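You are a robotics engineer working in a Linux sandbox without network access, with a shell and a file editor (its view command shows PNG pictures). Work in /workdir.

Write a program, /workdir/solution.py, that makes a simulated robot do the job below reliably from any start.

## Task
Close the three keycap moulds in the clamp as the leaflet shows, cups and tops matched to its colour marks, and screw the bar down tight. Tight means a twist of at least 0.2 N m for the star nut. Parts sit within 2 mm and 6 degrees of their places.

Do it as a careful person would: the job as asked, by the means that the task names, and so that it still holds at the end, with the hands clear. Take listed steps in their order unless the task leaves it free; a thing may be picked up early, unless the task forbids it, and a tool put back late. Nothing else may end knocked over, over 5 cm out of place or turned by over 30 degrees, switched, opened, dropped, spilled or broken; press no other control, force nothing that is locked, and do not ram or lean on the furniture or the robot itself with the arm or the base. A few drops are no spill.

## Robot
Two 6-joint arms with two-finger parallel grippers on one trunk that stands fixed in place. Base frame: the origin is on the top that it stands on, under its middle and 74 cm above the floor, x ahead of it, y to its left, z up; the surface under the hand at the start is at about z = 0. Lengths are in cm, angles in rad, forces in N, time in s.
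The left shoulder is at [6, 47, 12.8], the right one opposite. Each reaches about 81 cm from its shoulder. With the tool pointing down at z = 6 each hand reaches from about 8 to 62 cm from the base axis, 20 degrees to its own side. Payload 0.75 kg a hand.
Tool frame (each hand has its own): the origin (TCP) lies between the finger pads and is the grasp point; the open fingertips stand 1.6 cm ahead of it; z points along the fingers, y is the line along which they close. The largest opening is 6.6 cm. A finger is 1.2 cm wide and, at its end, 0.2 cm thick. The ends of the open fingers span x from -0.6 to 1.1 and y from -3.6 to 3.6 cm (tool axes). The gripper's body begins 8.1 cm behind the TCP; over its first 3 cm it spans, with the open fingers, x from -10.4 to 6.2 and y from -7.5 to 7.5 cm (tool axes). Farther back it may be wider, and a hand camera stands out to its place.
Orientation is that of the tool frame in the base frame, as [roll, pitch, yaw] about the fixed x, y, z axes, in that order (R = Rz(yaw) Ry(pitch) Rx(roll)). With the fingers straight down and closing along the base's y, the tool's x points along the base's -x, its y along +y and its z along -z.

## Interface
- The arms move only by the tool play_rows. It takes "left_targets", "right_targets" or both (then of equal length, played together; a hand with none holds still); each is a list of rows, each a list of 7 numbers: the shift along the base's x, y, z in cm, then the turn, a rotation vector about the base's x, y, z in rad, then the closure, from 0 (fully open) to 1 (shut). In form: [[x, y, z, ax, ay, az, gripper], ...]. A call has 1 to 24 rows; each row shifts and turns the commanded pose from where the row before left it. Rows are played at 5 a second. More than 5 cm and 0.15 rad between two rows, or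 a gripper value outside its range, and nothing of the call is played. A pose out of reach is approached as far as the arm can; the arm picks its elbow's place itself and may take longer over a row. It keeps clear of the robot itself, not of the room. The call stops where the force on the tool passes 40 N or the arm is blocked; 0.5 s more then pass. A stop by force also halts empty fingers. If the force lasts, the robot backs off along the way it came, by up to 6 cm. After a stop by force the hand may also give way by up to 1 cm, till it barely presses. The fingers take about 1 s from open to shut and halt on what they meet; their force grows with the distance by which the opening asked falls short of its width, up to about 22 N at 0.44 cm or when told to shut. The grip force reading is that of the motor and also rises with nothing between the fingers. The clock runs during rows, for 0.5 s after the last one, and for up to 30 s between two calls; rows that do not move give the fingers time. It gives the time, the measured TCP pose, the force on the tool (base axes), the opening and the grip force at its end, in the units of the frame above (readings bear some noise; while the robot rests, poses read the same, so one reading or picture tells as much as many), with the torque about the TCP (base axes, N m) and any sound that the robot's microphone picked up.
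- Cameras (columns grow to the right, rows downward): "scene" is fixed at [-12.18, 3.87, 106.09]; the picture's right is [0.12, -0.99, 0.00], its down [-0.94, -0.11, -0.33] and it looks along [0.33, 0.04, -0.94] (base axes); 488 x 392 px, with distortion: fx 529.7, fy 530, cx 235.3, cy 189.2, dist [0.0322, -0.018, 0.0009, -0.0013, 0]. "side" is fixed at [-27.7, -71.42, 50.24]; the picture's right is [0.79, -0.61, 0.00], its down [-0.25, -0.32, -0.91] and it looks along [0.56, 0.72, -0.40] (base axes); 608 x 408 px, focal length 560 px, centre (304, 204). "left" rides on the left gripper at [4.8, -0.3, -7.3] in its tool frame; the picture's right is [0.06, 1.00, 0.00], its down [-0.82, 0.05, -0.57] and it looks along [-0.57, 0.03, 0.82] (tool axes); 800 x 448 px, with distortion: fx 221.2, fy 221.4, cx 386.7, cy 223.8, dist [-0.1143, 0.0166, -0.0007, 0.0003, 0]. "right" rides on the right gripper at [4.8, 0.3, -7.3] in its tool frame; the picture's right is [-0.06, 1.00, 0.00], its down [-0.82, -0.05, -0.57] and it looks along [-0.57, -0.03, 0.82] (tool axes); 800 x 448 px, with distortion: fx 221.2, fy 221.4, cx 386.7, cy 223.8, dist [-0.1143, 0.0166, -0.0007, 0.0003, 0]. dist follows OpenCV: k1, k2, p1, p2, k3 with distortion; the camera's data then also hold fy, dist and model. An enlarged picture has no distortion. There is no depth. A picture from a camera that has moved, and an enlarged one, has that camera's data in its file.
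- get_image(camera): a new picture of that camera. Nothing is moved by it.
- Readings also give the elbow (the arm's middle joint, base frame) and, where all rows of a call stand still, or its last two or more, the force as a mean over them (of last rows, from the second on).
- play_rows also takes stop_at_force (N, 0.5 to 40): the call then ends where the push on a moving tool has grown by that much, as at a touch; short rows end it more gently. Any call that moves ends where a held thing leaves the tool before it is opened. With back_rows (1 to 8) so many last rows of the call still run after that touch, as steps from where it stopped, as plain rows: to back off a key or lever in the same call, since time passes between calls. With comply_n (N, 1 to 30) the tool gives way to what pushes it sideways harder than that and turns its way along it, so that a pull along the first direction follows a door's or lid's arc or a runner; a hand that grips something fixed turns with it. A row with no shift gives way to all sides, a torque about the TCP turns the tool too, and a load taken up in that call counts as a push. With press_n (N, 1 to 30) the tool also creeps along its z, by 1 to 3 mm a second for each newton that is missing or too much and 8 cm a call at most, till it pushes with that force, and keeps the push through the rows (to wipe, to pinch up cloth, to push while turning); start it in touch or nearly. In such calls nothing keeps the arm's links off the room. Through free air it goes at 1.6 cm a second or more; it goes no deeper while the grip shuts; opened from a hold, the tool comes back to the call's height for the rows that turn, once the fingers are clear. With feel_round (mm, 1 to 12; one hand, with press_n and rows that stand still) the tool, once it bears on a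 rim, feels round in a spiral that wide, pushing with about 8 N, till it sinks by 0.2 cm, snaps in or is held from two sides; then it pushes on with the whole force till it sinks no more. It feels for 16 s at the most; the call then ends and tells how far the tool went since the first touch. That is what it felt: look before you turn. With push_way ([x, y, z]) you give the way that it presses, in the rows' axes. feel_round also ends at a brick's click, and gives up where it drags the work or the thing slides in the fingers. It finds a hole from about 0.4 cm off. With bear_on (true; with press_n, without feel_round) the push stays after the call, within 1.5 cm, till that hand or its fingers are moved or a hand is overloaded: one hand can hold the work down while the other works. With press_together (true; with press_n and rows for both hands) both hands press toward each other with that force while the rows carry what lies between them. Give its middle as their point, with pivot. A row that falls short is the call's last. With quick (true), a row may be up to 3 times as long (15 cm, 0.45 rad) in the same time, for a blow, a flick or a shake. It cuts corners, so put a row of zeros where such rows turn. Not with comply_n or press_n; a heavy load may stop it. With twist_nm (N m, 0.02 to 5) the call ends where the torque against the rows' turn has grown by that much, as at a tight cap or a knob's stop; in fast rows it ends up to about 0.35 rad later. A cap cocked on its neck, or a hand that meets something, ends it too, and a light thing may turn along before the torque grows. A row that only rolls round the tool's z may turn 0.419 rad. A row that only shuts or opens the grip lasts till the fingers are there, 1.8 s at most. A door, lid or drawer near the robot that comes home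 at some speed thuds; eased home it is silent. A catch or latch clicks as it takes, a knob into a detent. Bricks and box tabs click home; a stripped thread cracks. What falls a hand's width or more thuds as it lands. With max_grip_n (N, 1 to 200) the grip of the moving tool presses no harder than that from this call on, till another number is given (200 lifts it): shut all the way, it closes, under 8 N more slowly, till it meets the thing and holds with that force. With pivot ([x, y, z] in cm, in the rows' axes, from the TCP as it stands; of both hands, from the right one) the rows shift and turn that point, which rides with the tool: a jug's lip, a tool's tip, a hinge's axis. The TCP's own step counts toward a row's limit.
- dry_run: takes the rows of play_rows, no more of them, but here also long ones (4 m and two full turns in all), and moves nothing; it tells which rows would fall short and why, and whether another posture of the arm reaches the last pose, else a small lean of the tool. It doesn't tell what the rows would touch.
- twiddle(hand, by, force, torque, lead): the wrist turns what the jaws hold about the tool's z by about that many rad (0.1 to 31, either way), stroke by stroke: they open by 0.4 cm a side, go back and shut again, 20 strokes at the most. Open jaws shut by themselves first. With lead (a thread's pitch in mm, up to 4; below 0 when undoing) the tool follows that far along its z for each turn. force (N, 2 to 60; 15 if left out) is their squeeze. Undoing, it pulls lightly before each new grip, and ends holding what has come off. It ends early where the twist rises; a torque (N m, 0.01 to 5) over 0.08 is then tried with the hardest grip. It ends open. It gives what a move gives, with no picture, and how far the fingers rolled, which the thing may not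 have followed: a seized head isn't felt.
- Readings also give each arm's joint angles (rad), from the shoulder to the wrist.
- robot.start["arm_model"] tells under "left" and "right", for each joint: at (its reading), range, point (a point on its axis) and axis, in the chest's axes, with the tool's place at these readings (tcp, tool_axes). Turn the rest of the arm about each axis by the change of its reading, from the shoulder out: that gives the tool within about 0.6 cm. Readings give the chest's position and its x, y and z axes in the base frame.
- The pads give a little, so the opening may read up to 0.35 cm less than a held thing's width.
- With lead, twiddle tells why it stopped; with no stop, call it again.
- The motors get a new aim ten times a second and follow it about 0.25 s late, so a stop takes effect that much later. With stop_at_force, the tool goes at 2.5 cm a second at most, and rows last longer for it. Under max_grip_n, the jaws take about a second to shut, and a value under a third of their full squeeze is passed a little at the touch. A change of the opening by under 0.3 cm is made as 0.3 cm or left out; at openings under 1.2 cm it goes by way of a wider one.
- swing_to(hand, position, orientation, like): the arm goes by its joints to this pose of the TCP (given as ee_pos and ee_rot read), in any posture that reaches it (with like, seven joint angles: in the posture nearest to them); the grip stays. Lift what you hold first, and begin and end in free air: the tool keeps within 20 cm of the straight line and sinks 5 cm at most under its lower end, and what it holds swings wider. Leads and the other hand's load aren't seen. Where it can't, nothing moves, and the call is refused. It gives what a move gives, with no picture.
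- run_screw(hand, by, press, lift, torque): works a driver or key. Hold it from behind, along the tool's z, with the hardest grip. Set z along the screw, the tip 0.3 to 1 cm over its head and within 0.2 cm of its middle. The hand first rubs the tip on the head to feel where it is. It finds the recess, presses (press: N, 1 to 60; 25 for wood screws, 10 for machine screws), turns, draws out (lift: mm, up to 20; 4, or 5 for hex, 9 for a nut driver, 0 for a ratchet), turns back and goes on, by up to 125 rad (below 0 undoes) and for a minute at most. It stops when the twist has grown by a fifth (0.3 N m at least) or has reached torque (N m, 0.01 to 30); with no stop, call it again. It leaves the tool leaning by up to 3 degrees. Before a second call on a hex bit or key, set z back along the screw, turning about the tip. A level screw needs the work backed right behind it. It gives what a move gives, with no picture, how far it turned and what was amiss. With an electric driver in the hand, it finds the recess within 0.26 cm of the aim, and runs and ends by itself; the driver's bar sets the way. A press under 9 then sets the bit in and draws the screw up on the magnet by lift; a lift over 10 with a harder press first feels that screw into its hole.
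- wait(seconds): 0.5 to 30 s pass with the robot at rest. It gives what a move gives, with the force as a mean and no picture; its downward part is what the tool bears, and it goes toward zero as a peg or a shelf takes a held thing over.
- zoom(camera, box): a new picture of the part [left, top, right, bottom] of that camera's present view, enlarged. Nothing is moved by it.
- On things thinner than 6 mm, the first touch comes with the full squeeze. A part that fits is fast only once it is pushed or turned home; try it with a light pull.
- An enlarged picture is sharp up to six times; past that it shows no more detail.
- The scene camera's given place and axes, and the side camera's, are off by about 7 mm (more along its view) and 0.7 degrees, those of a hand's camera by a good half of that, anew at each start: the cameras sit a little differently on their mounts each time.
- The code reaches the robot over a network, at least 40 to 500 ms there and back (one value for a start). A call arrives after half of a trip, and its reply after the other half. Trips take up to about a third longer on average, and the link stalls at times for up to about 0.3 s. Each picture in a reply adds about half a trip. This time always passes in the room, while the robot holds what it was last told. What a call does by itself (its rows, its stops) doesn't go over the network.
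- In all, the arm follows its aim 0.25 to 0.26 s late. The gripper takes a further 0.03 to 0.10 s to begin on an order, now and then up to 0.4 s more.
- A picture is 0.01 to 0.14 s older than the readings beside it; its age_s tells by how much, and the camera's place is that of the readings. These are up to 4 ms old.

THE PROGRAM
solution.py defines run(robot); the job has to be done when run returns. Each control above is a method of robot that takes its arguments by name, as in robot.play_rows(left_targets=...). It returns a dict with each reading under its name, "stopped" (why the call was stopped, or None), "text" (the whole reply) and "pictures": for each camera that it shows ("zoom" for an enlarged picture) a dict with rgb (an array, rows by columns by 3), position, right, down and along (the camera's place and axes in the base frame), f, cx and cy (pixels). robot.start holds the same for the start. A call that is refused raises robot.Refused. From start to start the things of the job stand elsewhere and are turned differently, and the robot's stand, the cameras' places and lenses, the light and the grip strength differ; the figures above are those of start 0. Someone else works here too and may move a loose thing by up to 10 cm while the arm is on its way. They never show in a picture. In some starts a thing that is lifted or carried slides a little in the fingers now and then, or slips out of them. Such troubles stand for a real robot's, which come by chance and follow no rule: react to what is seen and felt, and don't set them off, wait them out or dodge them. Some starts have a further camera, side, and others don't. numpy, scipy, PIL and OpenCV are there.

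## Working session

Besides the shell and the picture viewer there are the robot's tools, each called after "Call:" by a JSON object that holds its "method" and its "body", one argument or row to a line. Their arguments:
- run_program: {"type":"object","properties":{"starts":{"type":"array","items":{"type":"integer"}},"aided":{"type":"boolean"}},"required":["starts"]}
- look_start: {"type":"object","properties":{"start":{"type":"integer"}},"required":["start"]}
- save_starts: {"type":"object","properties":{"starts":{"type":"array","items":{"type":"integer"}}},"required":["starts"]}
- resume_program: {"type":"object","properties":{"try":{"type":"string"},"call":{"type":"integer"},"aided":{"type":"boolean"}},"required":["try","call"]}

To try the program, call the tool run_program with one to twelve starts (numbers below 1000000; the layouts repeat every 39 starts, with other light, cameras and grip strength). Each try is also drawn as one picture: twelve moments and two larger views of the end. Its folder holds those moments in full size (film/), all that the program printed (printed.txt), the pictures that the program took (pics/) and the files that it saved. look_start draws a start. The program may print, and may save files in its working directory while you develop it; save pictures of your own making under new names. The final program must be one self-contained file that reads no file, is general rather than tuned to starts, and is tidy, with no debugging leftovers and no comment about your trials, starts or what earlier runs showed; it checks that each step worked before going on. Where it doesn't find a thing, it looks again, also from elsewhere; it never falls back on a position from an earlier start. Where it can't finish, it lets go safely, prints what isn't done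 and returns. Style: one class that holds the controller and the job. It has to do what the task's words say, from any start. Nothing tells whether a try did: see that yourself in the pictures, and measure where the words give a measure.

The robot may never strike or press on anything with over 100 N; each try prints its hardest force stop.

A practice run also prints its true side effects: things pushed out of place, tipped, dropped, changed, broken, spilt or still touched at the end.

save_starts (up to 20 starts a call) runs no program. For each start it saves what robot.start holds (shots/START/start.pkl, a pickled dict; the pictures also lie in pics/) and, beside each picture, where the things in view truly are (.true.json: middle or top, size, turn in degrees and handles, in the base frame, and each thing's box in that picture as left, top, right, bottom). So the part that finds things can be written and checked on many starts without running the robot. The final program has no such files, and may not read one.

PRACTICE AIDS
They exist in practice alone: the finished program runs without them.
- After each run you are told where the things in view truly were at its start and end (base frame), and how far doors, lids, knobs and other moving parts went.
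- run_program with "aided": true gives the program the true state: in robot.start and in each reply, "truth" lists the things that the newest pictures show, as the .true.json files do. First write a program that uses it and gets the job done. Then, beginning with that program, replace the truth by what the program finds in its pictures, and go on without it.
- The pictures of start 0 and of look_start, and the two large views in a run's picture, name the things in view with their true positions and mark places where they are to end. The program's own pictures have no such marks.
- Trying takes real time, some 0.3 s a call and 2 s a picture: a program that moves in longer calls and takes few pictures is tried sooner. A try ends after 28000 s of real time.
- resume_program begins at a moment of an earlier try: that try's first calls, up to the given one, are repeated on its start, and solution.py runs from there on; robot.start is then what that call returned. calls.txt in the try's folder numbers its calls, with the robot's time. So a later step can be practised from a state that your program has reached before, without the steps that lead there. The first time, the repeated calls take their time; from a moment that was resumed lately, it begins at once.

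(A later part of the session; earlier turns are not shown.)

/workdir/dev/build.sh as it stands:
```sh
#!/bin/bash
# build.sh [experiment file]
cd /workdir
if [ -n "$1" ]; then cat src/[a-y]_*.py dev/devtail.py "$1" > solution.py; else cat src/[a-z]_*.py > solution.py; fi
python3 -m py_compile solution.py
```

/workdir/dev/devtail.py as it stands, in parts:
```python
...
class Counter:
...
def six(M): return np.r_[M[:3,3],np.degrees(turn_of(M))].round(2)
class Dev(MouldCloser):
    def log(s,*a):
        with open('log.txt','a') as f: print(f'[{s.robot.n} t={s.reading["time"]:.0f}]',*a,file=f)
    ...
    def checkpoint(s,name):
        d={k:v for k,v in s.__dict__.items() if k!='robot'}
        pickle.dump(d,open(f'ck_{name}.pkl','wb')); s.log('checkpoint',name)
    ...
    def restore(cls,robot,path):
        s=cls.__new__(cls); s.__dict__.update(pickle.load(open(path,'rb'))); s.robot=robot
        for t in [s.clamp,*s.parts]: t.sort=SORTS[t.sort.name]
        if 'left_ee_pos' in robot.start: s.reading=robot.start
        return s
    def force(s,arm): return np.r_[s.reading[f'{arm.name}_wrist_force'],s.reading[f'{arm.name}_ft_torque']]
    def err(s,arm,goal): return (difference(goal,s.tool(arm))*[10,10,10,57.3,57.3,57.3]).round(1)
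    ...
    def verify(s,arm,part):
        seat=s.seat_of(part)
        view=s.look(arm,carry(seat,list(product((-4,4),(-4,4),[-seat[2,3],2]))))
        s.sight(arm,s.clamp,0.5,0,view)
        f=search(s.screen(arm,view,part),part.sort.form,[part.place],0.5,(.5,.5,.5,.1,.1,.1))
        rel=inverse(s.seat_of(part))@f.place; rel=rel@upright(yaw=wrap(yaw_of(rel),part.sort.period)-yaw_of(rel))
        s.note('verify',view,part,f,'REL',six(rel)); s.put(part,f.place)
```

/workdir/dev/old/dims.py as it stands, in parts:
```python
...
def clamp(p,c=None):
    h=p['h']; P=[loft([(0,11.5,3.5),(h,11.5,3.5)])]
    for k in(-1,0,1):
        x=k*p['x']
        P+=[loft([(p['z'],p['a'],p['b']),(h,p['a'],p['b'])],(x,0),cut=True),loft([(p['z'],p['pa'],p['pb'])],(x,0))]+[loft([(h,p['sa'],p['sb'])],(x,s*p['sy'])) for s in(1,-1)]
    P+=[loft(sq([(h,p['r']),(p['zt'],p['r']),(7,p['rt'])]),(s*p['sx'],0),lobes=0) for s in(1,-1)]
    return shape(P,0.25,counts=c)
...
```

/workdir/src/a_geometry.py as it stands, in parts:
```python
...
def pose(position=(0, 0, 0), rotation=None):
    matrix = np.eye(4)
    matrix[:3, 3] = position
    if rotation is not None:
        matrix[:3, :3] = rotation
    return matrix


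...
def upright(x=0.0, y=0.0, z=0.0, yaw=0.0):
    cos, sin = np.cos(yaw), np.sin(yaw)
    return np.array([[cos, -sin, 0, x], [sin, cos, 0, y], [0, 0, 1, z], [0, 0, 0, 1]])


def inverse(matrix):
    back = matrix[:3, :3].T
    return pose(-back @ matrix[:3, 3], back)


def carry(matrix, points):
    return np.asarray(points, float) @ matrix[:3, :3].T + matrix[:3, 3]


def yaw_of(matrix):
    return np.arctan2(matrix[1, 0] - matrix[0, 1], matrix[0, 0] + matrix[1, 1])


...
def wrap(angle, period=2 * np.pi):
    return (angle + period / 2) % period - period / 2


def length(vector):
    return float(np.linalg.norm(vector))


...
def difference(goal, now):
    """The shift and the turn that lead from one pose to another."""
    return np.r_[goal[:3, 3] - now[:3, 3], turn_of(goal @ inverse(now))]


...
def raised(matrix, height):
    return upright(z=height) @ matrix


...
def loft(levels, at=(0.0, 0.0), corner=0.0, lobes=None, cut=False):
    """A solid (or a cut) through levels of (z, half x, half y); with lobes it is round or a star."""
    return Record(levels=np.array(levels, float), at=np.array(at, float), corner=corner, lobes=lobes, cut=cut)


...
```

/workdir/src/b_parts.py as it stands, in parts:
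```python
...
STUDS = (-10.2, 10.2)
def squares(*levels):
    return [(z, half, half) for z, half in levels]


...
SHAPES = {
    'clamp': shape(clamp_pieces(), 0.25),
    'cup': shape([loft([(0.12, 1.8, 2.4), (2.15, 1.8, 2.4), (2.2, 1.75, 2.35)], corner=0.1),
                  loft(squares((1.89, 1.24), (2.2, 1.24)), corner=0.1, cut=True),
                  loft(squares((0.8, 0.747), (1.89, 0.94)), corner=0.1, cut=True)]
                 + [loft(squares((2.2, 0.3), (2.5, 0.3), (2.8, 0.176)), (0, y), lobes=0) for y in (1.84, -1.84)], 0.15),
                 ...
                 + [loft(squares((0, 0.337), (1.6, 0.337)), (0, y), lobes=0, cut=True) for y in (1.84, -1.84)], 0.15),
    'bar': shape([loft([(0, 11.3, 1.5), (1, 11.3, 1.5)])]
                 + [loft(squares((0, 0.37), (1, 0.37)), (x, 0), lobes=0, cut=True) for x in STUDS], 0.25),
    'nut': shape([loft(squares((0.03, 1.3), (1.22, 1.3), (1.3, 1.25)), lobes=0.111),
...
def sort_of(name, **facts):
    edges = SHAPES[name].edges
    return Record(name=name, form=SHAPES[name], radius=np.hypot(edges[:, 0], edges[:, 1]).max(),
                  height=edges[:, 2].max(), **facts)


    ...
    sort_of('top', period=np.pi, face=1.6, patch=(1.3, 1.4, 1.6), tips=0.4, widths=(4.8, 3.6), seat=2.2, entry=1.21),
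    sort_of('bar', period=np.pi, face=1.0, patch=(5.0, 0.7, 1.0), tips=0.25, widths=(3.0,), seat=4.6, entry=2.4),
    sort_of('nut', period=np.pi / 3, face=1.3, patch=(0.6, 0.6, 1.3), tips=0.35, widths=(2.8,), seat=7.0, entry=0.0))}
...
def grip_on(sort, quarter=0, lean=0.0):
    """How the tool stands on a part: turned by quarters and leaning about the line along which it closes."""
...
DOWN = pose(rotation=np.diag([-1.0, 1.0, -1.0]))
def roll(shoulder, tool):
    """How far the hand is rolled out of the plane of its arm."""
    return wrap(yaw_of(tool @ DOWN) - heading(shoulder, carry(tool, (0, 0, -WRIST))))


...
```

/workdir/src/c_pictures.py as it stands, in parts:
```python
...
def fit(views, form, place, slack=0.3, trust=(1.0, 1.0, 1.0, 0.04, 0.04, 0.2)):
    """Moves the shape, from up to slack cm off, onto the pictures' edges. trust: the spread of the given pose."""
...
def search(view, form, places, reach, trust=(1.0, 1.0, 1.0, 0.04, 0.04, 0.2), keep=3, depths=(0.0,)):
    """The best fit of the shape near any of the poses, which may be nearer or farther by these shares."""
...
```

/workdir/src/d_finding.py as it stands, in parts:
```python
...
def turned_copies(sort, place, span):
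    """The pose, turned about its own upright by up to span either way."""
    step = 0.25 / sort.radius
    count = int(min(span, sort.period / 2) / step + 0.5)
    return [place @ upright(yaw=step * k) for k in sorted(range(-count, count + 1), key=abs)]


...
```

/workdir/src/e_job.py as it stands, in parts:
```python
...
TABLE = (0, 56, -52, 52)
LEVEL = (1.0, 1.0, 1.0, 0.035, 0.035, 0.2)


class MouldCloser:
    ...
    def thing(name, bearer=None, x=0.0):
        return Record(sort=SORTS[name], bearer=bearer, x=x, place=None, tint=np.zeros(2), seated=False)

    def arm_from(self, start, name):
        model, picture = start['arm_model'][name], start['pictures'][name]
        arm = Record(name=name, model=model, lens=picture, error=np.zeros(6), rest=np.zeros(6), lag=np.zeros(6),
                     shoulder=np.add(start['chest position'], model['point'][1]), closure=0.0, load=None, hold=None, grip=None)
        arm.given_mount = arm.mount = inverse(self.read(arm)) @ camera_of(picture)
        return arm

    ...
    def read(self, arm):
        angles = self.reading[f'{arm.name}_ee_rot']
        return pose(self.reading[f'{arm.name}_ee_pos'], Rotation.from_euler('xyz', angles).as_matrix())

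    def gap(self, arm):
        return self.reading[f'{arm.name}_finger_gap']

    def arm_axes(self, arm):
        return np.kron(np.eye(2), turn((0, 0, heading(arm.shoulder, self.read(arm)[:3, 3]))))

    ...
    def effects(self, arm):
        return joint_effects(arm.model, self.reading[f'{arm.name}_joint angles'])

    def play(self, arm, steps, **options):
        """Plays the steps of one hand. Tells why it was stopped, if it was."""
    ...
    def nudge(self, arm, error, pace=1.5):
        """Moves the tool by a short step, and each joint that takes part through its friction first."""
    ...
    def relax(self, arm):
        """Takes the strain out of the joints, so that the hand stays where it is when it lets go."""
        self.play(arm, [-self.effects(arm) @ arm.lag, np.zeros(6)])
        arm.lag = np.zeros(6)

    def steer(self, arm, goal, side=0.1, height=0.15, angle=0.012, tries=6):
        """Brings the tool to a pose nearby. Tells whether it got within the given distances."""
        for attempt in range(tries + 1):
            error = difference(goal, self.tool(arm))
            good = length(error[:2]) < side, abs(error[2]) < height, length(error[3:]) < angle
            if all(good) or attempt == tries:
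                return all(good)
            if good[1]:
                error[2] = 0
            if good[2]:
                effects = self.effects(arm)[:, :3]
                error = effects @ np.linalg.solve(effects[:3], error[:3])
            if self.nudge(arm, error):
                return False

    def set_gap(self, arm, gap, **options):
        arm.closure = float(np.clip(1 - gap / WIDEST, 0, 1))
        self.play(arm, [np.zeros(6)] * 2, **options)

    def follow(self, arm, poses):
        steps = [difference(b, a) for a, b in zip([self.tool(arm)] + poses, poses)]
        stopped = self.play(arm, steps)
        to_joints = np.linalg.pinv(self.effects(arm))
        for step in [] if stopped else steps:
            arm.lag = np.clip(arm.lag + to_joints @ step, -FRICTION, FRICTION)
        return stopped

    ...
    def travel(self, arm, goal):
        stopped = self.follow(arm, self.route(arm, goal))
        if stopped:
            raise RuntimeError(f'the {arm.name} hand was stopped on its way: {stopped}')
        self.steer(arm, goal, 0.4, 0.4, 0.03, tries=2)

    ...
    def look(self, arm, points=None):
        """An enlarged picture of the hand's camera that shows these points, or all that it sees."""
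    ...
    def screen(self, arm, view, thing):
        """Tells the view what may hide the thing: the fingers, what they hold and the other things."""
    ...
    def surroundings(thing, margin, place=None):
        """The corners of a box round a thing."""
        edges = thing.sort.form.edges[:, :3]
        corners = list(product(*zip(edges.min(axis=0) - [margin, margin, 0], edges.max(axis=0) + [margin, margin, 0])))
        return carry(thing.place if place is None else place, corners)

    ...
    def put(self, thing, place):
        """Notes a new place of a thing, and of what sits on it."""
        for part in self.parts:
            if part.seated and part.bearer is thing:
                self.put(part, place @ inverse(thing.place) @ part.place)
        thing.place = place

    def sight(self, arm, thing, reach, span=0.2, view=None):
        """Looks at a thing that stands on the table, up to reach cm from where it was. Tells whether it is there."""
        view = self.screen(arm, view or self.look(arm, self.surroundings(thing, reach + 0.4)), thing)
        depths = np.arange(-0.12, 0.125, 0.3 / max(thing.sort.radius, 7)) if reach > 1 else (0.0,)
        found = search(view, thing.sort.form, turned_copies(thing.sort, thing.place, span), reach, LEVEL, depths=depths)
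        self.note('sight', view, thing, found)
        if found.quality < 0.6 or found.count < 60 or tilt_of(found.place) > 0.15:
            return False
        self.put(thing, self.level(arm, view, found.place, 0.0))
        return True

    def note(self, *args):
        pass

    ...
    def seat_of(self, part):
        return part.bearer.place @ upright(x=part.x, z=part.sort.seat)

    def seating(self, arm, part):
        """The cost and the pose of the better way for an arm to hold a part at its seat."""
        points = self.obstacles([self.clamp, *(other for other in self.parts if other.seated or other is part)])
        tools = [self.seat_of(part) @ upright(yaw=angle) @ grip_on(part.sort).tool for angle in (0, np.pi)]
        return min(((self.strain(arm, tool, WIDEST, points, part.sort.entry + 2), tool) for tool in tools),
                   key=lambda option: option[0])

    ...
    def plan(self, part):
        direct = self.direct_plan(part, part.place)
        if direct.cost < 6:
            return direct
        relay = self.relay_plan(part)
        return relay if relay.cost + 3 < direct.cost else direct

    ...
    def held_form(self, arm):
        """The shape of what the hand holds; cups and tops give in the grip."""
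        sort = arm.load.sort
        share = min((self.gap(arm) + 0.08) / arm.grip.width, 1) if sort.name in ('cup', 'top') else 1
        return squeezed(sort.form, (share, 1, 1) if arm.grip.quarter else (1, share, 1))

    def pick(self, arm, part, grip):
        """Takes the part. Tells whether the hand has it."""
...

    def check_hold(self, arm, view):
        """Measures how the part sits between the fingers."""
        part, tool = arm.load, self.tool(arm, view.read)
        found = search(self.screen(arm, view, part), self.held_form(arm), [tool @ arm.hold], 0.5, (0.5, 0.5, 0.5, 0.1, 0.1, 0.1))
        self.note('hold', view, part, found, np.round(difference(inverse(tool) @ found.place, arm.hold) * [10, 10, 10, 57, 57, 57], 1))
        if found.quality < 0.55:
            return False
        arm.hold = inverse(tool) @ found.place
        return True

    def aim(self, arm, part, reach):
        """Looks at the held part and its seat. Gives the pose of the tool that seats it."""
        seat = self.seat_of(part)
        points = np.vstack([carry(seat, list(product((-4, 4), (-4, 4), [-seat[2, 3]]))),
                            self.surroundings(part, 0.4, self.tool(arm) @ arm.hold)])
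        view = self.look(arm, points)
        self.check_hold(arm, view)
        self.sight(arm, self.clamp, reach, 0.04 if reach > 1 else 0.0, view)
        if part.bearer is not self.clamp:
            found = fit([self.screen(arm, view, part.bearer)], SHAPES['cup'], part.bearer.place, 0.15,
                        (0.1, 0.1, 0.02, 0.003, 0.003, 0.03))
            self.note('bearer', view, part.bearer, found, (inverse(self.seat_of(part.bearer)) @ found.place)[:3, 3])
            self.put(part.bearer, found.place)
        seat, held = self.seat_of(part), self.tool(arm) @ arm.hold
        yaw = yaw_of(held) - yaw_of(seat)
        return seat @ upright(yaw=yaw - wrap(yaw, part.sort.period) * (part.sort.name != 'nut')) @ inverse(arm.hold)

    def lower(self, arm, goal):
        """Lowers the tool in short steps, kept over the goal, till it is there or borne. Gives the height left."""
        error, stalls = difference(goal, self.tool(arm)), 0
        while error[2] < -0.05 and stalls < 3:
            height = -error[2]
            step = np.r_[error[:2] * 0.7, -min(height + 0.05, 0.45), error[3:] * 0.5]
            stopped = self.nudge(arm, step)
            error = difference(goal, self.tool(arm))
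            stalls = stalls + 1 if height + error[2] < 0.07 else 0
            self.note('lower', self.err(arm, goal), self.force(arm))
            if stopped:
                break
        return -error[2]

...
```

View /workdir/dev/t.png

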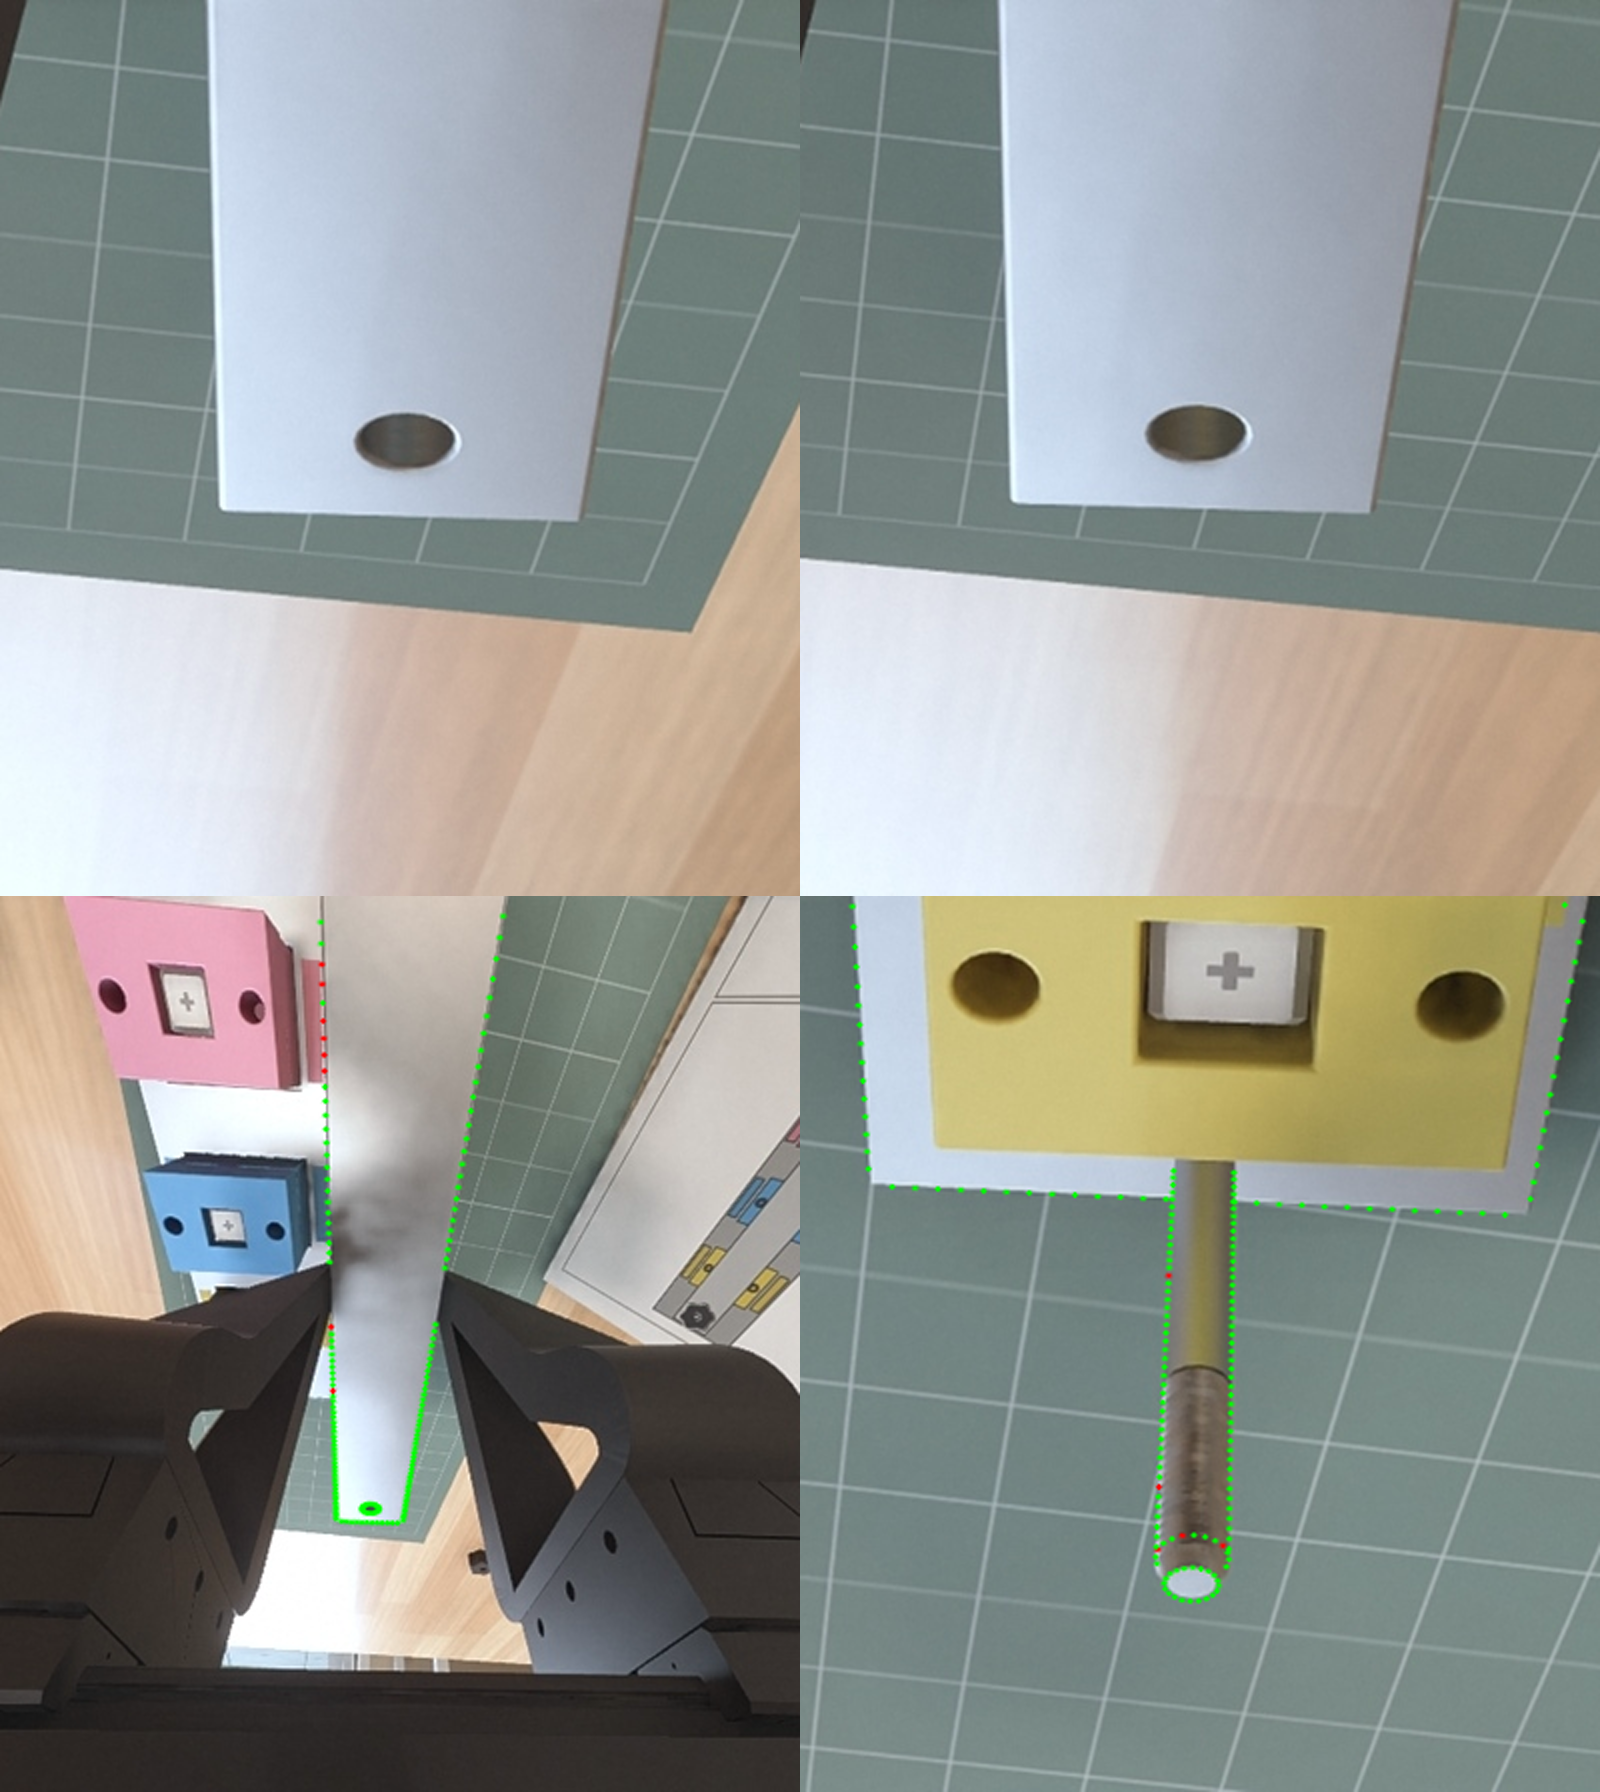

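```bash
cd /workdir && python3 - <<'E'
p='src/b_parts.py'; s=open(p).read()
s=s.replace("loft([(0, 11.3, 1.5), (1, 11.3, 1.5)])","loft([(0, 11.28, 1.47), (0.98, 11.28, 1.47)])").replace("squares((0, 0.37), (1, 0.37))","squares((0, 0.39), (0.98, 0.39))").replace("sort_of('bar', period=np.pi, face=1.0","sort_of('bar', period=np.pi, face=0.98")
open(p,'w').write(s)
p='src/e_job.py'; s=open(p).read()
s=s.replace("LEVEL = (1.0, 1.0, 1.0, 0.035, 0.035, 0.2)","LEVEL = (1.0, 1.0, 1.0, 0.035, 0.035, 0.2)\nKNOWN = (0.15, 0.15, 0.15, 0.007, 0.007, 0.007)")
s=s.replace("reach, span=0.2, view=None):","reach, span=0.2, view=None, trust=LEVEL):").replace("turned_copies(thing.sort, thing.place, span), reach, LEVEL, depths=depths)","turned_copies(thing.sort, thing.place, span), reach, trust, depths=depths)")
s=s.replace("            if all(good) or attempt == tries:\n","            if all(good) or attempt == tries or self.borne(arm):\n")
s=s.replace("closure=0.0, load=None","closure=0.0, free=np.inf, load=None")
s=s.replace("    def arm_axes(self","""    def borne(self, arm):
        \"\"\"Whether something pushes the hand up, clearly more than on its last way down through the air.\"\"\"
        return self.reading[f'{arm.name}_wrist_force'][2] > arm.free + 7

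    def arm_axes(self""")
s=s.replace("""    def follow(self, arm, poses):
""","""    def follow(self, arm, poses):
        arm.free = np.inf
""")
a=s.index("    def check_hold(self")
s=s[:a]+'''    def check_hold(self, arm, view):
        """Measures how the part sits between the fingers."""
        part, tool = arm.load, self.tool(arm, view.read)
        views, form, trust = [self.screen(arm, view, part)], self.held_form(arm), (0.5, 0.5, 0.5, 0.1, 0.1, 0.1)
        found = search(view, form, [tool @ arm.hold], 0.5, trust)
        if part is self.bar:
            end = min(STUDS, key=lambda x: carry(arm.hold, (x, 0, 0))[0])
            views.append(self.screen(arm, self.look(arm, carry(found.place, [(end - 2, -2, 1), (end + 2, 2, 1)])), part))
            found = fit(views, form, found.place, 0.4, trust)
        self.note('hold', view, part, found, np.round(difference(inverse(tool) @ found.place, arm.hold) * [10, 10, 10, 57, 57, 57], 1))
        if found.quality < 0.55:
            return False
        arm.hold = inverse(tool) @ found.place
        return True

    def aim(self, arm, part, first=False):
        """Looks at the held part and its seat. Gives the pose of the tool that seats it."""
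        seat = self.seat_of(part)
        points = np.vstack([carry(seat, list(product((-4, 4), (-4, 4), [-seat[2, 3]]))),
                            self.surroundings(part, 0.4, self.tool(arm) @ arm.hold)])
        view = self.look(arm, points)
        self.check_hold(arm, view)
        self.sight(arm, self.clamp, *((2.0, 0.04, view) if first else (0.4, 0.0, view, KNOWN)))
        if part.bearer is not self.clamp:
            found = fit([self.screen(arm, view, part.bearer)], SHAPES['cup'], part.bearer.place, 0.15,
                        (0.1, 0.1, 0.02, 0.003, 0.003, 0.03))
            self.note('bearer', view, part.bearer, found, (inverse(self.seat_of(part.bearer)) @ found.place)[:3, 3])
            self.put(part.bearer, found.place)
        seat, held = self.seat_of(part), self.tool(arm) @ arm.hold
        yaw = yaw_of(held) - yaw_of(seat)
        return seat @ upright(yaw=yaw - wrap(yaw, part.sort.period) * (part.sort.name != 'nut')) @ inverse(arm.hold)

    def sink(self, arm, height):
        """Goes straight down through the air, and notes what the force reads on that way."""
        self.nudge(arm, np.r_[0, 0, -height, 0, 0, 0])
        arm.free = self.reading[f'{arm.name}_wrist_force'][2]

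    def lower(self, arm, goal, beyond=0.3):
        """Lowers the tool in short steps, kept over the goal, till it is borne. Gives its height over the goal."""
        error, stalls = difference(goal, self.tool(arm)), 0
        while error[2] < beyond - 0.05 and stalls < 3 and not self.borne(arm):
            before = error[2]
            drop = min(beyond - error[2], 0.4 if length(error[:2]) < 0.12 else 0.2)
            if self.nudge(arm, np.r_[error[:2] * 0.7, -drop, error[3:] * 0.5]):
                stalls = 3
            error = difference(goal, self.tool(arm))
            stalls = stalls + 1 if error[2] - before < 0.06 else stalls // 3 * 3
            self.note('lower', self.err(arm, goal), self.force(arm))
        return -error[2]

    def let_go(self, arm, gap):
        part = arm.load
        self.relax(arm)
        part.place, arm.load = self.tool(arm) @ arm.hold, None
        self.set_gap(arm, gap)

    def hover(self, arm, part, tool):
        """Brings the part to just above its seat, by way of a place from which the seat can be seen."""
        aside = pose({'bar': (0, 5.5, 0), 'nut': (-2.3, 0, 0)}.get(part.sort.name, (0, 0, -1)))
        self.travel(arm, raised(tool, part.sort.entry + 1.6) @ aside)
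        goal = self.aim(arm, part, first=True)
        self.steer(arm, raised(goal, part.sort.entry + 1.6), 0.25, 0.25, 0.02, tries=2)
        self.sink(arm, 0.8)

    def insert(self, arm, part):
        """Lowers the hovering part into its seat, trying again beside it. Tells whether it went in."""
        entry = part.sort.entry
        for shift in (0, 0.2, -0.2, 0.4, -0.4, 0.1, -0.1, 0.3, -0.3, 0.6, -0.6) if part is self.bar else [0] * 4:
            goal = self.aim(arm, part) @ pose((shift, 0, 0))
            ok = self.steer(arm, raised(goal, entry + 0.45), 0.07, 0.15, 0.006, tries=10)
            self.note('hovering', ok, None, None, shift, self.err(arm, goal), self.force(arm), arm.free)
            if self.lower(arm, goal) < 0.4 * min(entry, 1.5):
                return True
            self.relax(arm)
            self.steer(arm, raised(goal, entry + 0.8), 0.3, 0.25, 0.03)
        return False
'''
open(p,'w').write(s)
E
cat > dev/x10.py <<'E'
def run(robot):
    s=Dev.restore(Counter(robot),'/workdir/runs/025_start0/ck_bar.pkl'); s.robot.n=463
    for a in s.arms: a.free=np.inf
    arm=s.arms[0]; part=s.bar
    s.hover(arm,part,s.seating(arm,part)[1]); s.log('insert',s.insert(arm,part))
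    s.let_go(arm,4.0); part.seated=True; s.nudge(arm,np.r_[0,0,4,0,0,0]); s.set_gap(arm,6.6); s.verify(arm,part); part.place=s.seat_of(part)
    s.checkpoint('barred')
    part=s.nuts[0]; pl=s.plan(part); arm=pl.arm
    s.pick(arm,part,pl.grip); s.hover(arm,part,pl.tool)
    goal=s.aim(arm,part); s.log(s.steer(arm,raised(goal,0.35),0.05,0.15,0.008,tries=12),s.err(arm,goal)); s.checkpoint('nut')
    s.log(s.lower(arm,goal,2.0)); s.aim(arm,part); s.checkpoint('nutdown')
E
dev/build.sh dev/x10.py
```

```text
(no output)
```

Call:
{"method": "resume_program", "body": {
  "try": "025_start0",
  "call": 463
}}

```text
start 0: the program ran to its end; ended at 815 s after 75 calls; force stops 0; side effects: cast nut is still touched; picture: runs/026_start0/film.png
truly, at the start (base frame, cm): mould clamp middle [22.4, 1.2, 3.5], turned -83.0 degrees; mould cup middle [14.8, 19.9, 1.4], turned 65.0 degrees; mould cup middle [25.2, 21.3, 1.4], turned 45.0 degrees; mould cup middle [30.7, 34.8, 1.4], turned 29.0 degrees; stem core middle [8.3, -0.5, 1.2], turned 116.0 degrees; stem core middle [6.0, 11.1, 1.2], turned 48.0 degrees; stem core middle [13.4, -16.3, 1.2], turned 111.0 degrees; mould top middle [13.9, -25.1, 0.8], turned -84.0 degrees; mould top middle [39.1, -17.4, 0.8], turned -39.0 degrees; mould top middle [23.4, -16.9, 0.8], turned -98.0 degrees; pressure bar middle [32.6, 6.7, 0.5], turned -92.0 degrees; star nut middle [12.1, 8.0, 0.7], turned 99.0 degrees; star nut middle [43.6, -30.4, 0.7], turned -6.0 degrees; mould leaflet middle [47.8, 19.9, 13.3], turned -94.0 degrees; green t-shirt middle [69.6, -30.0, 0.2], its own corners (two of the hem, then the upper outer ends) [[87.9, -16.5, 0.2], [87.8, -43.4, 0.5], [60.9, -50.9, 0.3], [60.9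, -9.1, 0.3]], the middle of its top edge [53.6, -30.0, 0.2], 100% lying open; volume knob middle [34.2, 45.1, 0.8], turned -90.0 degrees
truly, at the end (base frame, cm): mould clamp middle [22.4, 1.2, 3.5], turned -83.0 degrees; mould cup middle [22.4, 1.1, 2.2], turned 97.0 degrees; mould cup middle [23.1, -4.8, 2.2], turned 97.0 degrees; mould cup middle [21.7, 7.2, 2.2], turned 97.0 degrees; stem core middle [23.2, -4.8, 3.1], turned -83.0 degrees; stem core middle [22.4, 1.1, 3.1], turned -83.0 degrees; mould top middle [23.2, -4.8, 3.8], turned -83.0 degrees; mould top middle [21.7, 7.2, 3.8], turned -84.0 degrees; mould top middle [22.4, 1.1, 3.8], turned -83.0 degrees; pressure bar middle [22.4, 1.1, 5.1], turned -83.0 degrees; star nut middle [23.6, -9.0, 6.8], turned 157.0 degrees; star nut middle [43.6, -30.4, 0.7], turned -6.0 degrees; pad switch middle [24.6, 54.7, 0.8], turned -84.0 degrees; pad switch middle [19.8, 54.7, 0.8], turned -91.0 degrees; pad switch middle [24.6, 59.5, 0.8], turned -89.0 degrees; pad switch middle [19.8, 59.5, 0.8], turned -96.0 degrees
```

```bash
cd /workdir && cut -c1-200 runs/026_start0/log.txt
```

```text
[467 t=708] #137 hold bar [27.05  1.08  8.64  0.86  0.71 96.52] q=0.92 n=246 [0.17 0.67 0.5  0.35 0.92 0.06] [ 2.9  0.1 -3.2 -0.   0.7 -0.1]
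[467 t=708] #138 sight clamp [22.04  0.43 -0.02 -0.03  0.02 97.07] q=0.99 n=24 [2.   1.75 4.25 1.8  1.98 1.05]
[471 t=714] #139 hold bar [21.95  0.51  7.94 -0.92 -0.07 96.81] q=0.93 n=246 [0.18 0.68 0.52 0.37 0.93 0.07] [ 0.3  0.1  1.  -0.  -0.7  0.1]
[471 t=714] #140 sight clamp [22.    0.52 -0.03  0.02 -0.01 97.05] q=0.90 n=181 [0.18 0.54 0.56 0.32 0.4  0.15]
[477 t=723] hovering True 0 [ -0.6   0.4 -27.7   0.1  -0.1   0.2] [ 0.   -0.7  -4.3  -0.04 -0.05  0.06] 0.9
[478 t=724] lower [ -0.3  -0.  -23.5   0.3   0.    0.2] [ 2.1  -3.3  -0.1   0.02  0.07 -0.09]
[479 t=725] lower [ -0.1  -0.1 -21.4   0.3   0.2   0.2] [ 1.4  -2.6   0.2   0.11  0.07 -0.04]
[480 t=727] lower [  0.1  -0.4 -20.    0.3   0.1  -0.2] [ 1.1  -1.1   0.7   0.08 -0.02 -0.08]
[481 t=728] lower [  0.    0.5 -17.6   0.4   0.1  -0. ] [ 0.7  -1.2   0.4   0.11 -0.01  0.06]
[482 t=729] lower [  0.3  -0.4 -13.3   0.1  -0.2   0. ] [-0.9   0.9   0.2  -0.05 -0.03  0.05]
[483 t=731] lower [  0.9  -0.  -10.1   0.1   0.1   0.1] [ 0.1  -1.8   0.5   0.02  0.06 -0.03]
[484 t=732] lower [ 0.8  0.2 -6.6  0.1  0.1  0.1] [-0.3  -0.2   0.    0.03  0.04  0.1 ]
[485 t=733] lower [ 0.6  0.3 -2.3 -0.1 -0.   0. ] [-1.7   3.9   0.6  -0.15 -0.1   0.04]
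[486 t=735] lower [ 0.1  0.5 -0.1 -0.2 -0.   0.2] [ 0.3  -1.3   2.9   0.26  0.06  0.07]
[487 t=736] lower [ 0.1  0.2  0.8 -0.1 -0.   0. ] [ 0.   -2.8  10.9   0.39  0.05 -0.03]
[487 t=736] insert True
[492 t=742] #141 sight clamp [21.97  0.49 -0.   -0.08  0.04 97.08] q=0.98 n=175 [0.14 0.23 0.32 0.41 0.98 0.1 ]
[492 t=742] #142 verify bar [21.96  0.54  4.69 -0.5   0.19 96.75] q=0.86 n=75 [1.   4.97 0.8  1.56 5.58 0.18] REL [ 0.03  0.01  0.09 -0.17  0.45 -0.33]
[492 t=742] checkpoint barred
[500 t=762] #143 sight nut [11.9   8.09 -0.35 -0.1  -0.03 38.76] q=0.85 n=200 [0.25 0.26 0.66 0.86 0.84 0.82]
[507 t=771] #144 sight nut [11.91  8.08  0.09  0.14  0.06 38.73] q=0.80 n=195 [0.14 0.13 0.25 0.56 0.49 0.48]
[512 t=778] at grip [-0.01   0.007  0.156 -0.004 -0.002  0.   ]
[513 t=780] gap 2.7 21.8
[515 t=782] #145 hold nut [11.89  8.09  2.87 -0.28 -0.16 38.69] q=0.85 n=192 [0.12 0.11 0.17 0.43 0.4  0.39] [ 1.8 -1.5  0.   0.5  0.2  0. ]
[518 t=788] #146 hold nut [22.79 -7.36  8.95  0.12 -0.13 97.56] q=0.84 n=192 [0.18 0.26 0.35 0.68 0.96 0.83] [-0.2  0.   0.4 -0.2  0.1  0.1]
[518 t=788] #147 sight clamp [22.24  1.26  0.12  0.15 -0.6  96.68] q=0.83 n=144 [0.25 0.21 0.82 0.28 0.3  0.18]
[522 t=794] #148 hold nut [23.34 -9.28  7.87 -0.02  0.32 97.41] q=0.84 n=192 [0.14 0.19 0.26 0.52 0.71 0.59] [ 0.1 -0.  -0.2  0.1 -0.1 -0.1]
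[522 t=794] #149 sight clamp [22.21  1.2  -0.03  0.08 -0.08 96.64] q=0.94 n=96 [0.34 0.18 0.74 0.33 0.38 0.19]
[532 t=808] True [ 0.3  0.4 -4.5  0.3 -0.  -0.1]
[532 t=808] checkpoint nut
[533 t=809] lower [-0.4  0.2 -0.5  0.1  0.2 -0. ] [ 0.2   0.7   1.7  -0.05  0.07  0.01]
[534 t=810] lower [-0.4 -0.1  3.3 -0.   0.2 -0. ] [-0.5   1.9   3.   -0.03 -0.01  0.1 ]
[535 t=812] lower [-0.3 -0.3  7.  -0.1  0.2  0.1] [-0.3   2.4   2.6  -0.02  0.04  0.08]
[536 t=813] lower [-0.2 -0.1  8.9 -0.2  0.2  0.1] [ 0.9   1.7   8.4  -0.14  0.09  0.08]
[537 t=814] lower [-0.2 -0.1  8.9 -0.2  0.2  0.1] [-1.7  -1.5  13.2  -0.25  0.19  0.05]
[537 t=814] -0.8894945147462492
[538 t=814] #150 hold nut [23.38 -8.9   6.13 -0.46  0.36 96.95] q=0.84 n=187 [0.14 0.22 0.28 0.56 0.74 0.64] [-0.2  0.   0.  -0.1  0.7  0.4]
[538 t=814] #151 sight clamp [22.21  1.15  0.03  0.06 -0.04 96.58] q=0.91 n=95 [0.4  0.17 0.73 0.33 0.39 0.21]
[538 t=814] checkpoint nutdown
```

```bash
cd /workdir && cat > dev/x11.py <<'E'
def run(robot):
    s=Dev.restore(Counter(robot),'/workdir/runs/026_start0/ck_nutdown.pkl'); s.robot.n=538
    arm=s.arms[1]; part=s.nuts[0]
    s.relax(arm); print(six(s.tool(arm)),s.force(arm))
    for k in range(4):
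        t=s.reading['time']; s.reading=s.robot.twiddle(hand=arm.name,by=15,force=15,torque=0.3,lead=1.0)
        T=s.reading['text']; print(f"{s.reading['time']-t:.0f}s",six(s.tool(arm)),s.force(arm),s.gap(arm),s.reading['stopped'],[k for k in s.reading if k not in robot.start] ,T[T.index('chest axes'):][60:] if k else T[T.index('right_elbow'):])
        v=s.screen(arm,s.look(arm,s.surroundings(part,2,s.tool(arm)@arm.hold)),part)
        held=s.tool(arm)@arm.hold
        f=search(v,part.sort.form,turned_copies(part.sort,held,1),0.6); s.note('nut',v,part,f); print('nut',six(f.place),f.quality)
E
dev/build.sh dev/x11.py
```

```text
(no output)
```

Call:
{"method": "resume_program", "body": {
  "try": "026_start0",
  "call": 538
}}

```text
start 0: the program ran to its end; ended at 1048 s after 9 calls; force stops 0; side effects: cast cup yellow is still touched; cast top yellow is still touched; cast bar is still touched; picture: runs/027_start0/film.png
truly, at the start (base frame, cm): mould clamp middle [22.4, 1.2, 3.5], turned -83.0 degrees; mould cup middle [14.8, 19.9, 1.4], turned 65.0 degrees; mould cup middle [25.2, 21.3, 1.4], turned 45.0 degrees; mould cup middle [30.7, 34.8, 1.4], turned 29.0 degrees; stem core middle [8.3, -0.5, 1.2], turned 116.0 degrees; stem core middle [6.0, 11.1, 1.2], turned 48.0 degrees; stem core middle [13.4, -16.3, 1.2], turned 111.0 degrees; mould top middle [13.9, -25.1, 0.8], turned -84.0 degrees; mould top middle [39.1, -17.4, 0.8], turned -39.0 degrees; mould top middle [23.4, -16.9, 0.8], turned -98.0 degrees; pressure bar middle [32.6, 6.7, 0.5], turned -92.0 degrees; star nut middle [12.1, 8.0, 0.7], turned 99.0 degrees; star nut middle [43.6, -30.4, 0.7], turned -6.0 degrees; mould leaflet middle [47.8, 19.9, 13.3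], turned -94.0 degrees; green t-shirt middle [69.6, -30.0, 0.2], its own corners (two of the hem, then the upper outer ends) [[87.9, -16.5, 0.2], [87.8, -43.4, 0.5], [60.9, -50.9, 0.3], [60.9, -9.1, 0.3]], the middle of its top edge [53.6, -30.0, 0.2], 100% lying open; volume knob middle [34.2, 45.1, 0.8], turned -90.0 degrees
truly, at the end (base frame, cm): mould clamp middle [22.1, 1.1, 3.5], turned -85.0 degrees; mould cup middle [22.1, 1.1, 2.2], turned 95.0 degrees; mould cup middle [22.7, -4.9, 2.2], turned 96.0 degrees; mould cup middle [21.6, 7.1, 2.2], turned 95.0 degrees; mould top middle [22.7, -4.9, 3.8], turned -83.0 degrees; mould top middle [21.6, 7.1, 3.8], turned -85.0 degrees; mould top middle [22.0, 1.1, 3.8], turned -85.0 degrees; pressure bar middle [22.1, 1.1, 5.2], turned -86.0 degrees; star nut middle [22.9, -9.1, 6.7], turned 71.0 degrees; star nut middle [43.6, -30.4, 0.7], turned -6.0 degrees; pad switch middle [24.6, 54.7, 0.8], turned -84.0 degrees; pad switch middle [19.8, 54.7, 0.8], turned -91.0 degrees; pad switch middle [24.6, 59.5, 0.8], turned -89.0 degrees; pad switch middle [19.8, 59.5, 0.8], turned -96.0 degrees; pad switch middle [24.6, 49.9, 0.8], turned -92.0 degrees; pad switch middle [19.8, 49.9, 0.8], turned -86.0 degrees
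[  23.4    -8.91    7.88 -135.07  118.92    0.12] [ 0.9   1.    5.2  -0.15  0.07 -0.02]
70s [  23.42   -8.66    6.31 -148.54 -100.24    1.02] [ 0.8   1.8   0.9  -0.06 -0.02  0.11] 6.59 None ['left_mean force', 'right_mean force', 'fingers rolled', 'strokes'] right_elbow: [12.37, -33.59, 39.6]
chest position: [0.0, -0.0, 12.8]
chest axes: [[1.0, 0.0, 0.0], [0.0, 1.0, 0.0], [0.0, 0.0, 1.0]]
fingers rolled: 6.318
strokes: 5
nut [  23.41   -8.91    4.99   -0.76    1.88 -141.77] 0.34129488278393666
46s [  23.68   -8.86    7.06   24.38 -177.04    0.14] [ 0.3  -1.    4.5  -0.06  0.02 -0.01] 2.7 the grip shut on nothing ['left_mean force', 'right_mean force', 'fingers rolled', 'strokes'] 0]]
fingers rolled: 0.0
strokes: 0
stopped: the grip shut on nothing
nut [23.43 -8.91  6.03 -0.16  0.69 50.67] 0.8125100137896508
75s [  22.89   -8.49    5.42 -115.94 -135.39    2.83] [ 0.6   0.5   0.4  -0.02  0.03 -0.08] 6.59 the twist at the wrist rose to the torque asked for ['left_mean force', 'right_mean force', 'fingers rolled', 'strokes'] 0]]
fingers rolled: 1.937
strokes: 4
stopped: the twist at the wrist rose to the torque asked for
nut [ 22.3   -8.34   3.64  -1.74   2.42 -82.87] 0.3936295366183949
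41s [  22.18   -8.06    4.   -135.11 -114.07    5.76] [-2.4  -2.8   1.9   0.09  0.1   0.15] 3.88 the grip shut on nothing ['left_mean force', 'right_mean force', 'fingers rolled', 'strokes'] 0]]
fingers rolled: 0.0
strokes: 0
stopped: the grip shut on nothing
nut [  22.07   -7.99    2.17   -3.81    4.06 -100.04] 0.11730084738352571
```

```bash
cd /workdir && cat > dev/x11.py <<'E'
def run(robot):
    s=Dev.restore(Counter(robot),'/workdir/runs/026_start0/ck_nutdown.pkl'); s.robot.n=538
    arm=s.arms[1]; part=s.nuts[0]
    r=s.robot.dry_run(right_targets=[[0,0,0.5,0,0,0,1]]); print(r['text'][:600]); print({k:v for k,v in r.items() if k!='text'})
    s.nudge(arm,np.r_[0,0,0.1,0,0,0]); s.let_go(arm,3.7); part.seated=True; arm.free=np.inf
    print(s.reading['text'][s.reading['text'].index('right_elbow'):])
    grip=grip_on(part.sort).tool; axis=s.read(arm)[:3,2].copy()
    def spin(angle,**k):
        nonlocal axis
        n=int(abs(angle)/0.4)+1; b=s.read(arm); p0=s.tool(arm)
        try: st=s.play(arm,[np.r_[0,0,0,axis*angle/n]]*n+[np.zeros(6)]*2,**k)
        except s.robot.Refused as e: print(e); n=int(abs(angle)/0.14)+1; st=s.play(arm,[np.r_[0,0,0,axis*angle/n]]*n+[np.zeros(6)]*2,**k)
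        a=s.read(arm); s.log('spin',angle,st,'roll',round(roll(arm.shoulder,s.tool(arm)),2),'dpos',(a-b)[:3,3]*10,'dz',(a-b)[:3,2]*57,s.force(arm),s.gap(arm),s.reading[f'{arm.name}_joint angles'])
        return st
    for k in range(8):
        spin(-(2.6-roll(arm.shoulder,s.tool(arm))))
        v=s.look(arm,carry(s.clamp.place,list(product((part.x-3,part.x+3),(-4,4),(0,8)))))
        s.sight(arm,s.clamp,0.5,0,v,(.3,.3,.15,.007,.007,.03))
        f=search(s.screen(arm,v,part),part.sort.form,turned_copies(part.sort,part.place,1),0.4,(.3,.3,.3,.02,.02,.5)); s.note('nut',v,part,f,'REL',six(inverse(s.clamp.place)@f.place)[:3]); part.place=f.place
        goal=upright(*f.place[:3,3]+[0,0,0.1],yaw_of(s.tool(arm)@DOWN))@grip
        s.log(s.steer(arm,goal,0.06,0.12,0.01),s.err(arm,goal)); s.set_gap(arm,0); s.log('shut',s.err(arm,goal),s.gap(arm),s.force(arm))
        st=spin(5.2,twist_nm=0.2); s.set_gap(arm,3.7)
        s.checkpoint(f's{k}')
        if st: break
E
dev/build.sh dev/x11.py
```

```text
(no output)
```

Call:
{"method": "resume_program", "body": {
  "try": "026_start0",
  "call": 538
}}

```text
start 0: the program ran to its end; ended at 968 s after 83 calls; force stops 1, the hardest at 40 N; side effects: none; picture: runs/028_start0/film.png
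truly, at the start (base frame, cm): mould clamp middle [22.4, 1.2, 3.5], turned -83.0 degrees; mould cup middle [14.8, 19.9, 1.4], turned 65.0 degrees; mould cup middle [25.2, 21.3, 1.4], turned 45.0 degrees; mould cup middle [30.7, 34.8, 1.4], turned 29.0 degrees; stem core middle [8.3, -0.5, 1.2], turned 116.0 degrees; stem core middle [6.0, 11.1, 1.2], turned 48.0 degrees; stem core middle [13.4, -16.3, 1.2], turned 111.0 degrees; mould top middle [13.9, -25.1, 0.8], turned -84.0 degrees; mould top middle [39.1, -17.4, 0.8], turned -39.0 degrees; mould top middle [23.4, -16.9, 0.8], turned -98.0 degrees; pressure bar middle [32.6, 6.7, 0.5], turned -92.0 degrees; star nut middle [12.1, 8.0, 0.7], turned 99.0 degrees; star nut middle [43.6, -30.4, 0.7], turned -6.0 degrees; mould leaflet middle [47.8, 19.9, 13.3], turned -94.0 degrees; green t-shirt middle [69.6, -30.0, 0.2], its own corners (two of the hem, then the upper outer ends) [[87.9, -16.5, 0.2], [87.8, -43.4, 0.5], [60.9, -50.9, 0.3], [60.9, -9.1, 0.3]], the middle of its top edge [53.6, -30.0, 0.2], 100% lying open; volume knob middle [34.2, 45.1, 0.8], turned -90.0 degrees
truly, at the end (base frame, cm): mould clamp middle [21.8, 0.3, 3.5], turned -87.0 degrees; mould cup middle [21.8, 0.3, 2.2], turned 93.0 degrees; mould cup middle [22.2, -5.7, 2.2], turned 93.0 degrees; mould cup middle [21.5, 6.3, 2.2], turned 93.0 degrees; mould top middle [22.2, -5.8, 3.8], turned -87.0 degrees; mould top middle [21.6, 6.3, 3.8], turned -88.0 degrees; mould top middle [21.8, 0.2, 3.8], turned -87.0 degrees; pressure bar middle [21.8, 0.3, 5.1], turned -87.0 degrees; star nut middle [22.4, -9.9, 6.4], turned -148.0 degrees; star nut middle [43.6, -30.4, 0.7], turned -6.0 degrees; pad switch middle [24.6, 54.7, 0.8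], turned -84.0 degrees; pad switch middle [19.8, 54.7, 0.8], turned -91.0 degrees; pad switch middle [24.6, 59.5, 0.8], turned -89.0 degrees; pad switch middle [19.8, 59.5, 0.8], turned -96.0 degrees; pad switch middle [24.6, 49.9, 0.8], turned -92.0 degrees; pad switch middle [19.8, 49.9, 0.8], turned -86.0 degrees
every row is in reach
{'stopped': None, 'every row is in reach': '', 'pictures': {}}
right_elbow: [12.0, -34.29, 40.0]
right joints allow a turn about the tool's z of: [3.491, -2.443]
chest position: [0.0, -0.0, 12.8]
chest axes: [[1.0, 0.0, 0.0], [0.0, 1.0, 0.0], [0.0, 0.0, 1.0]]
```

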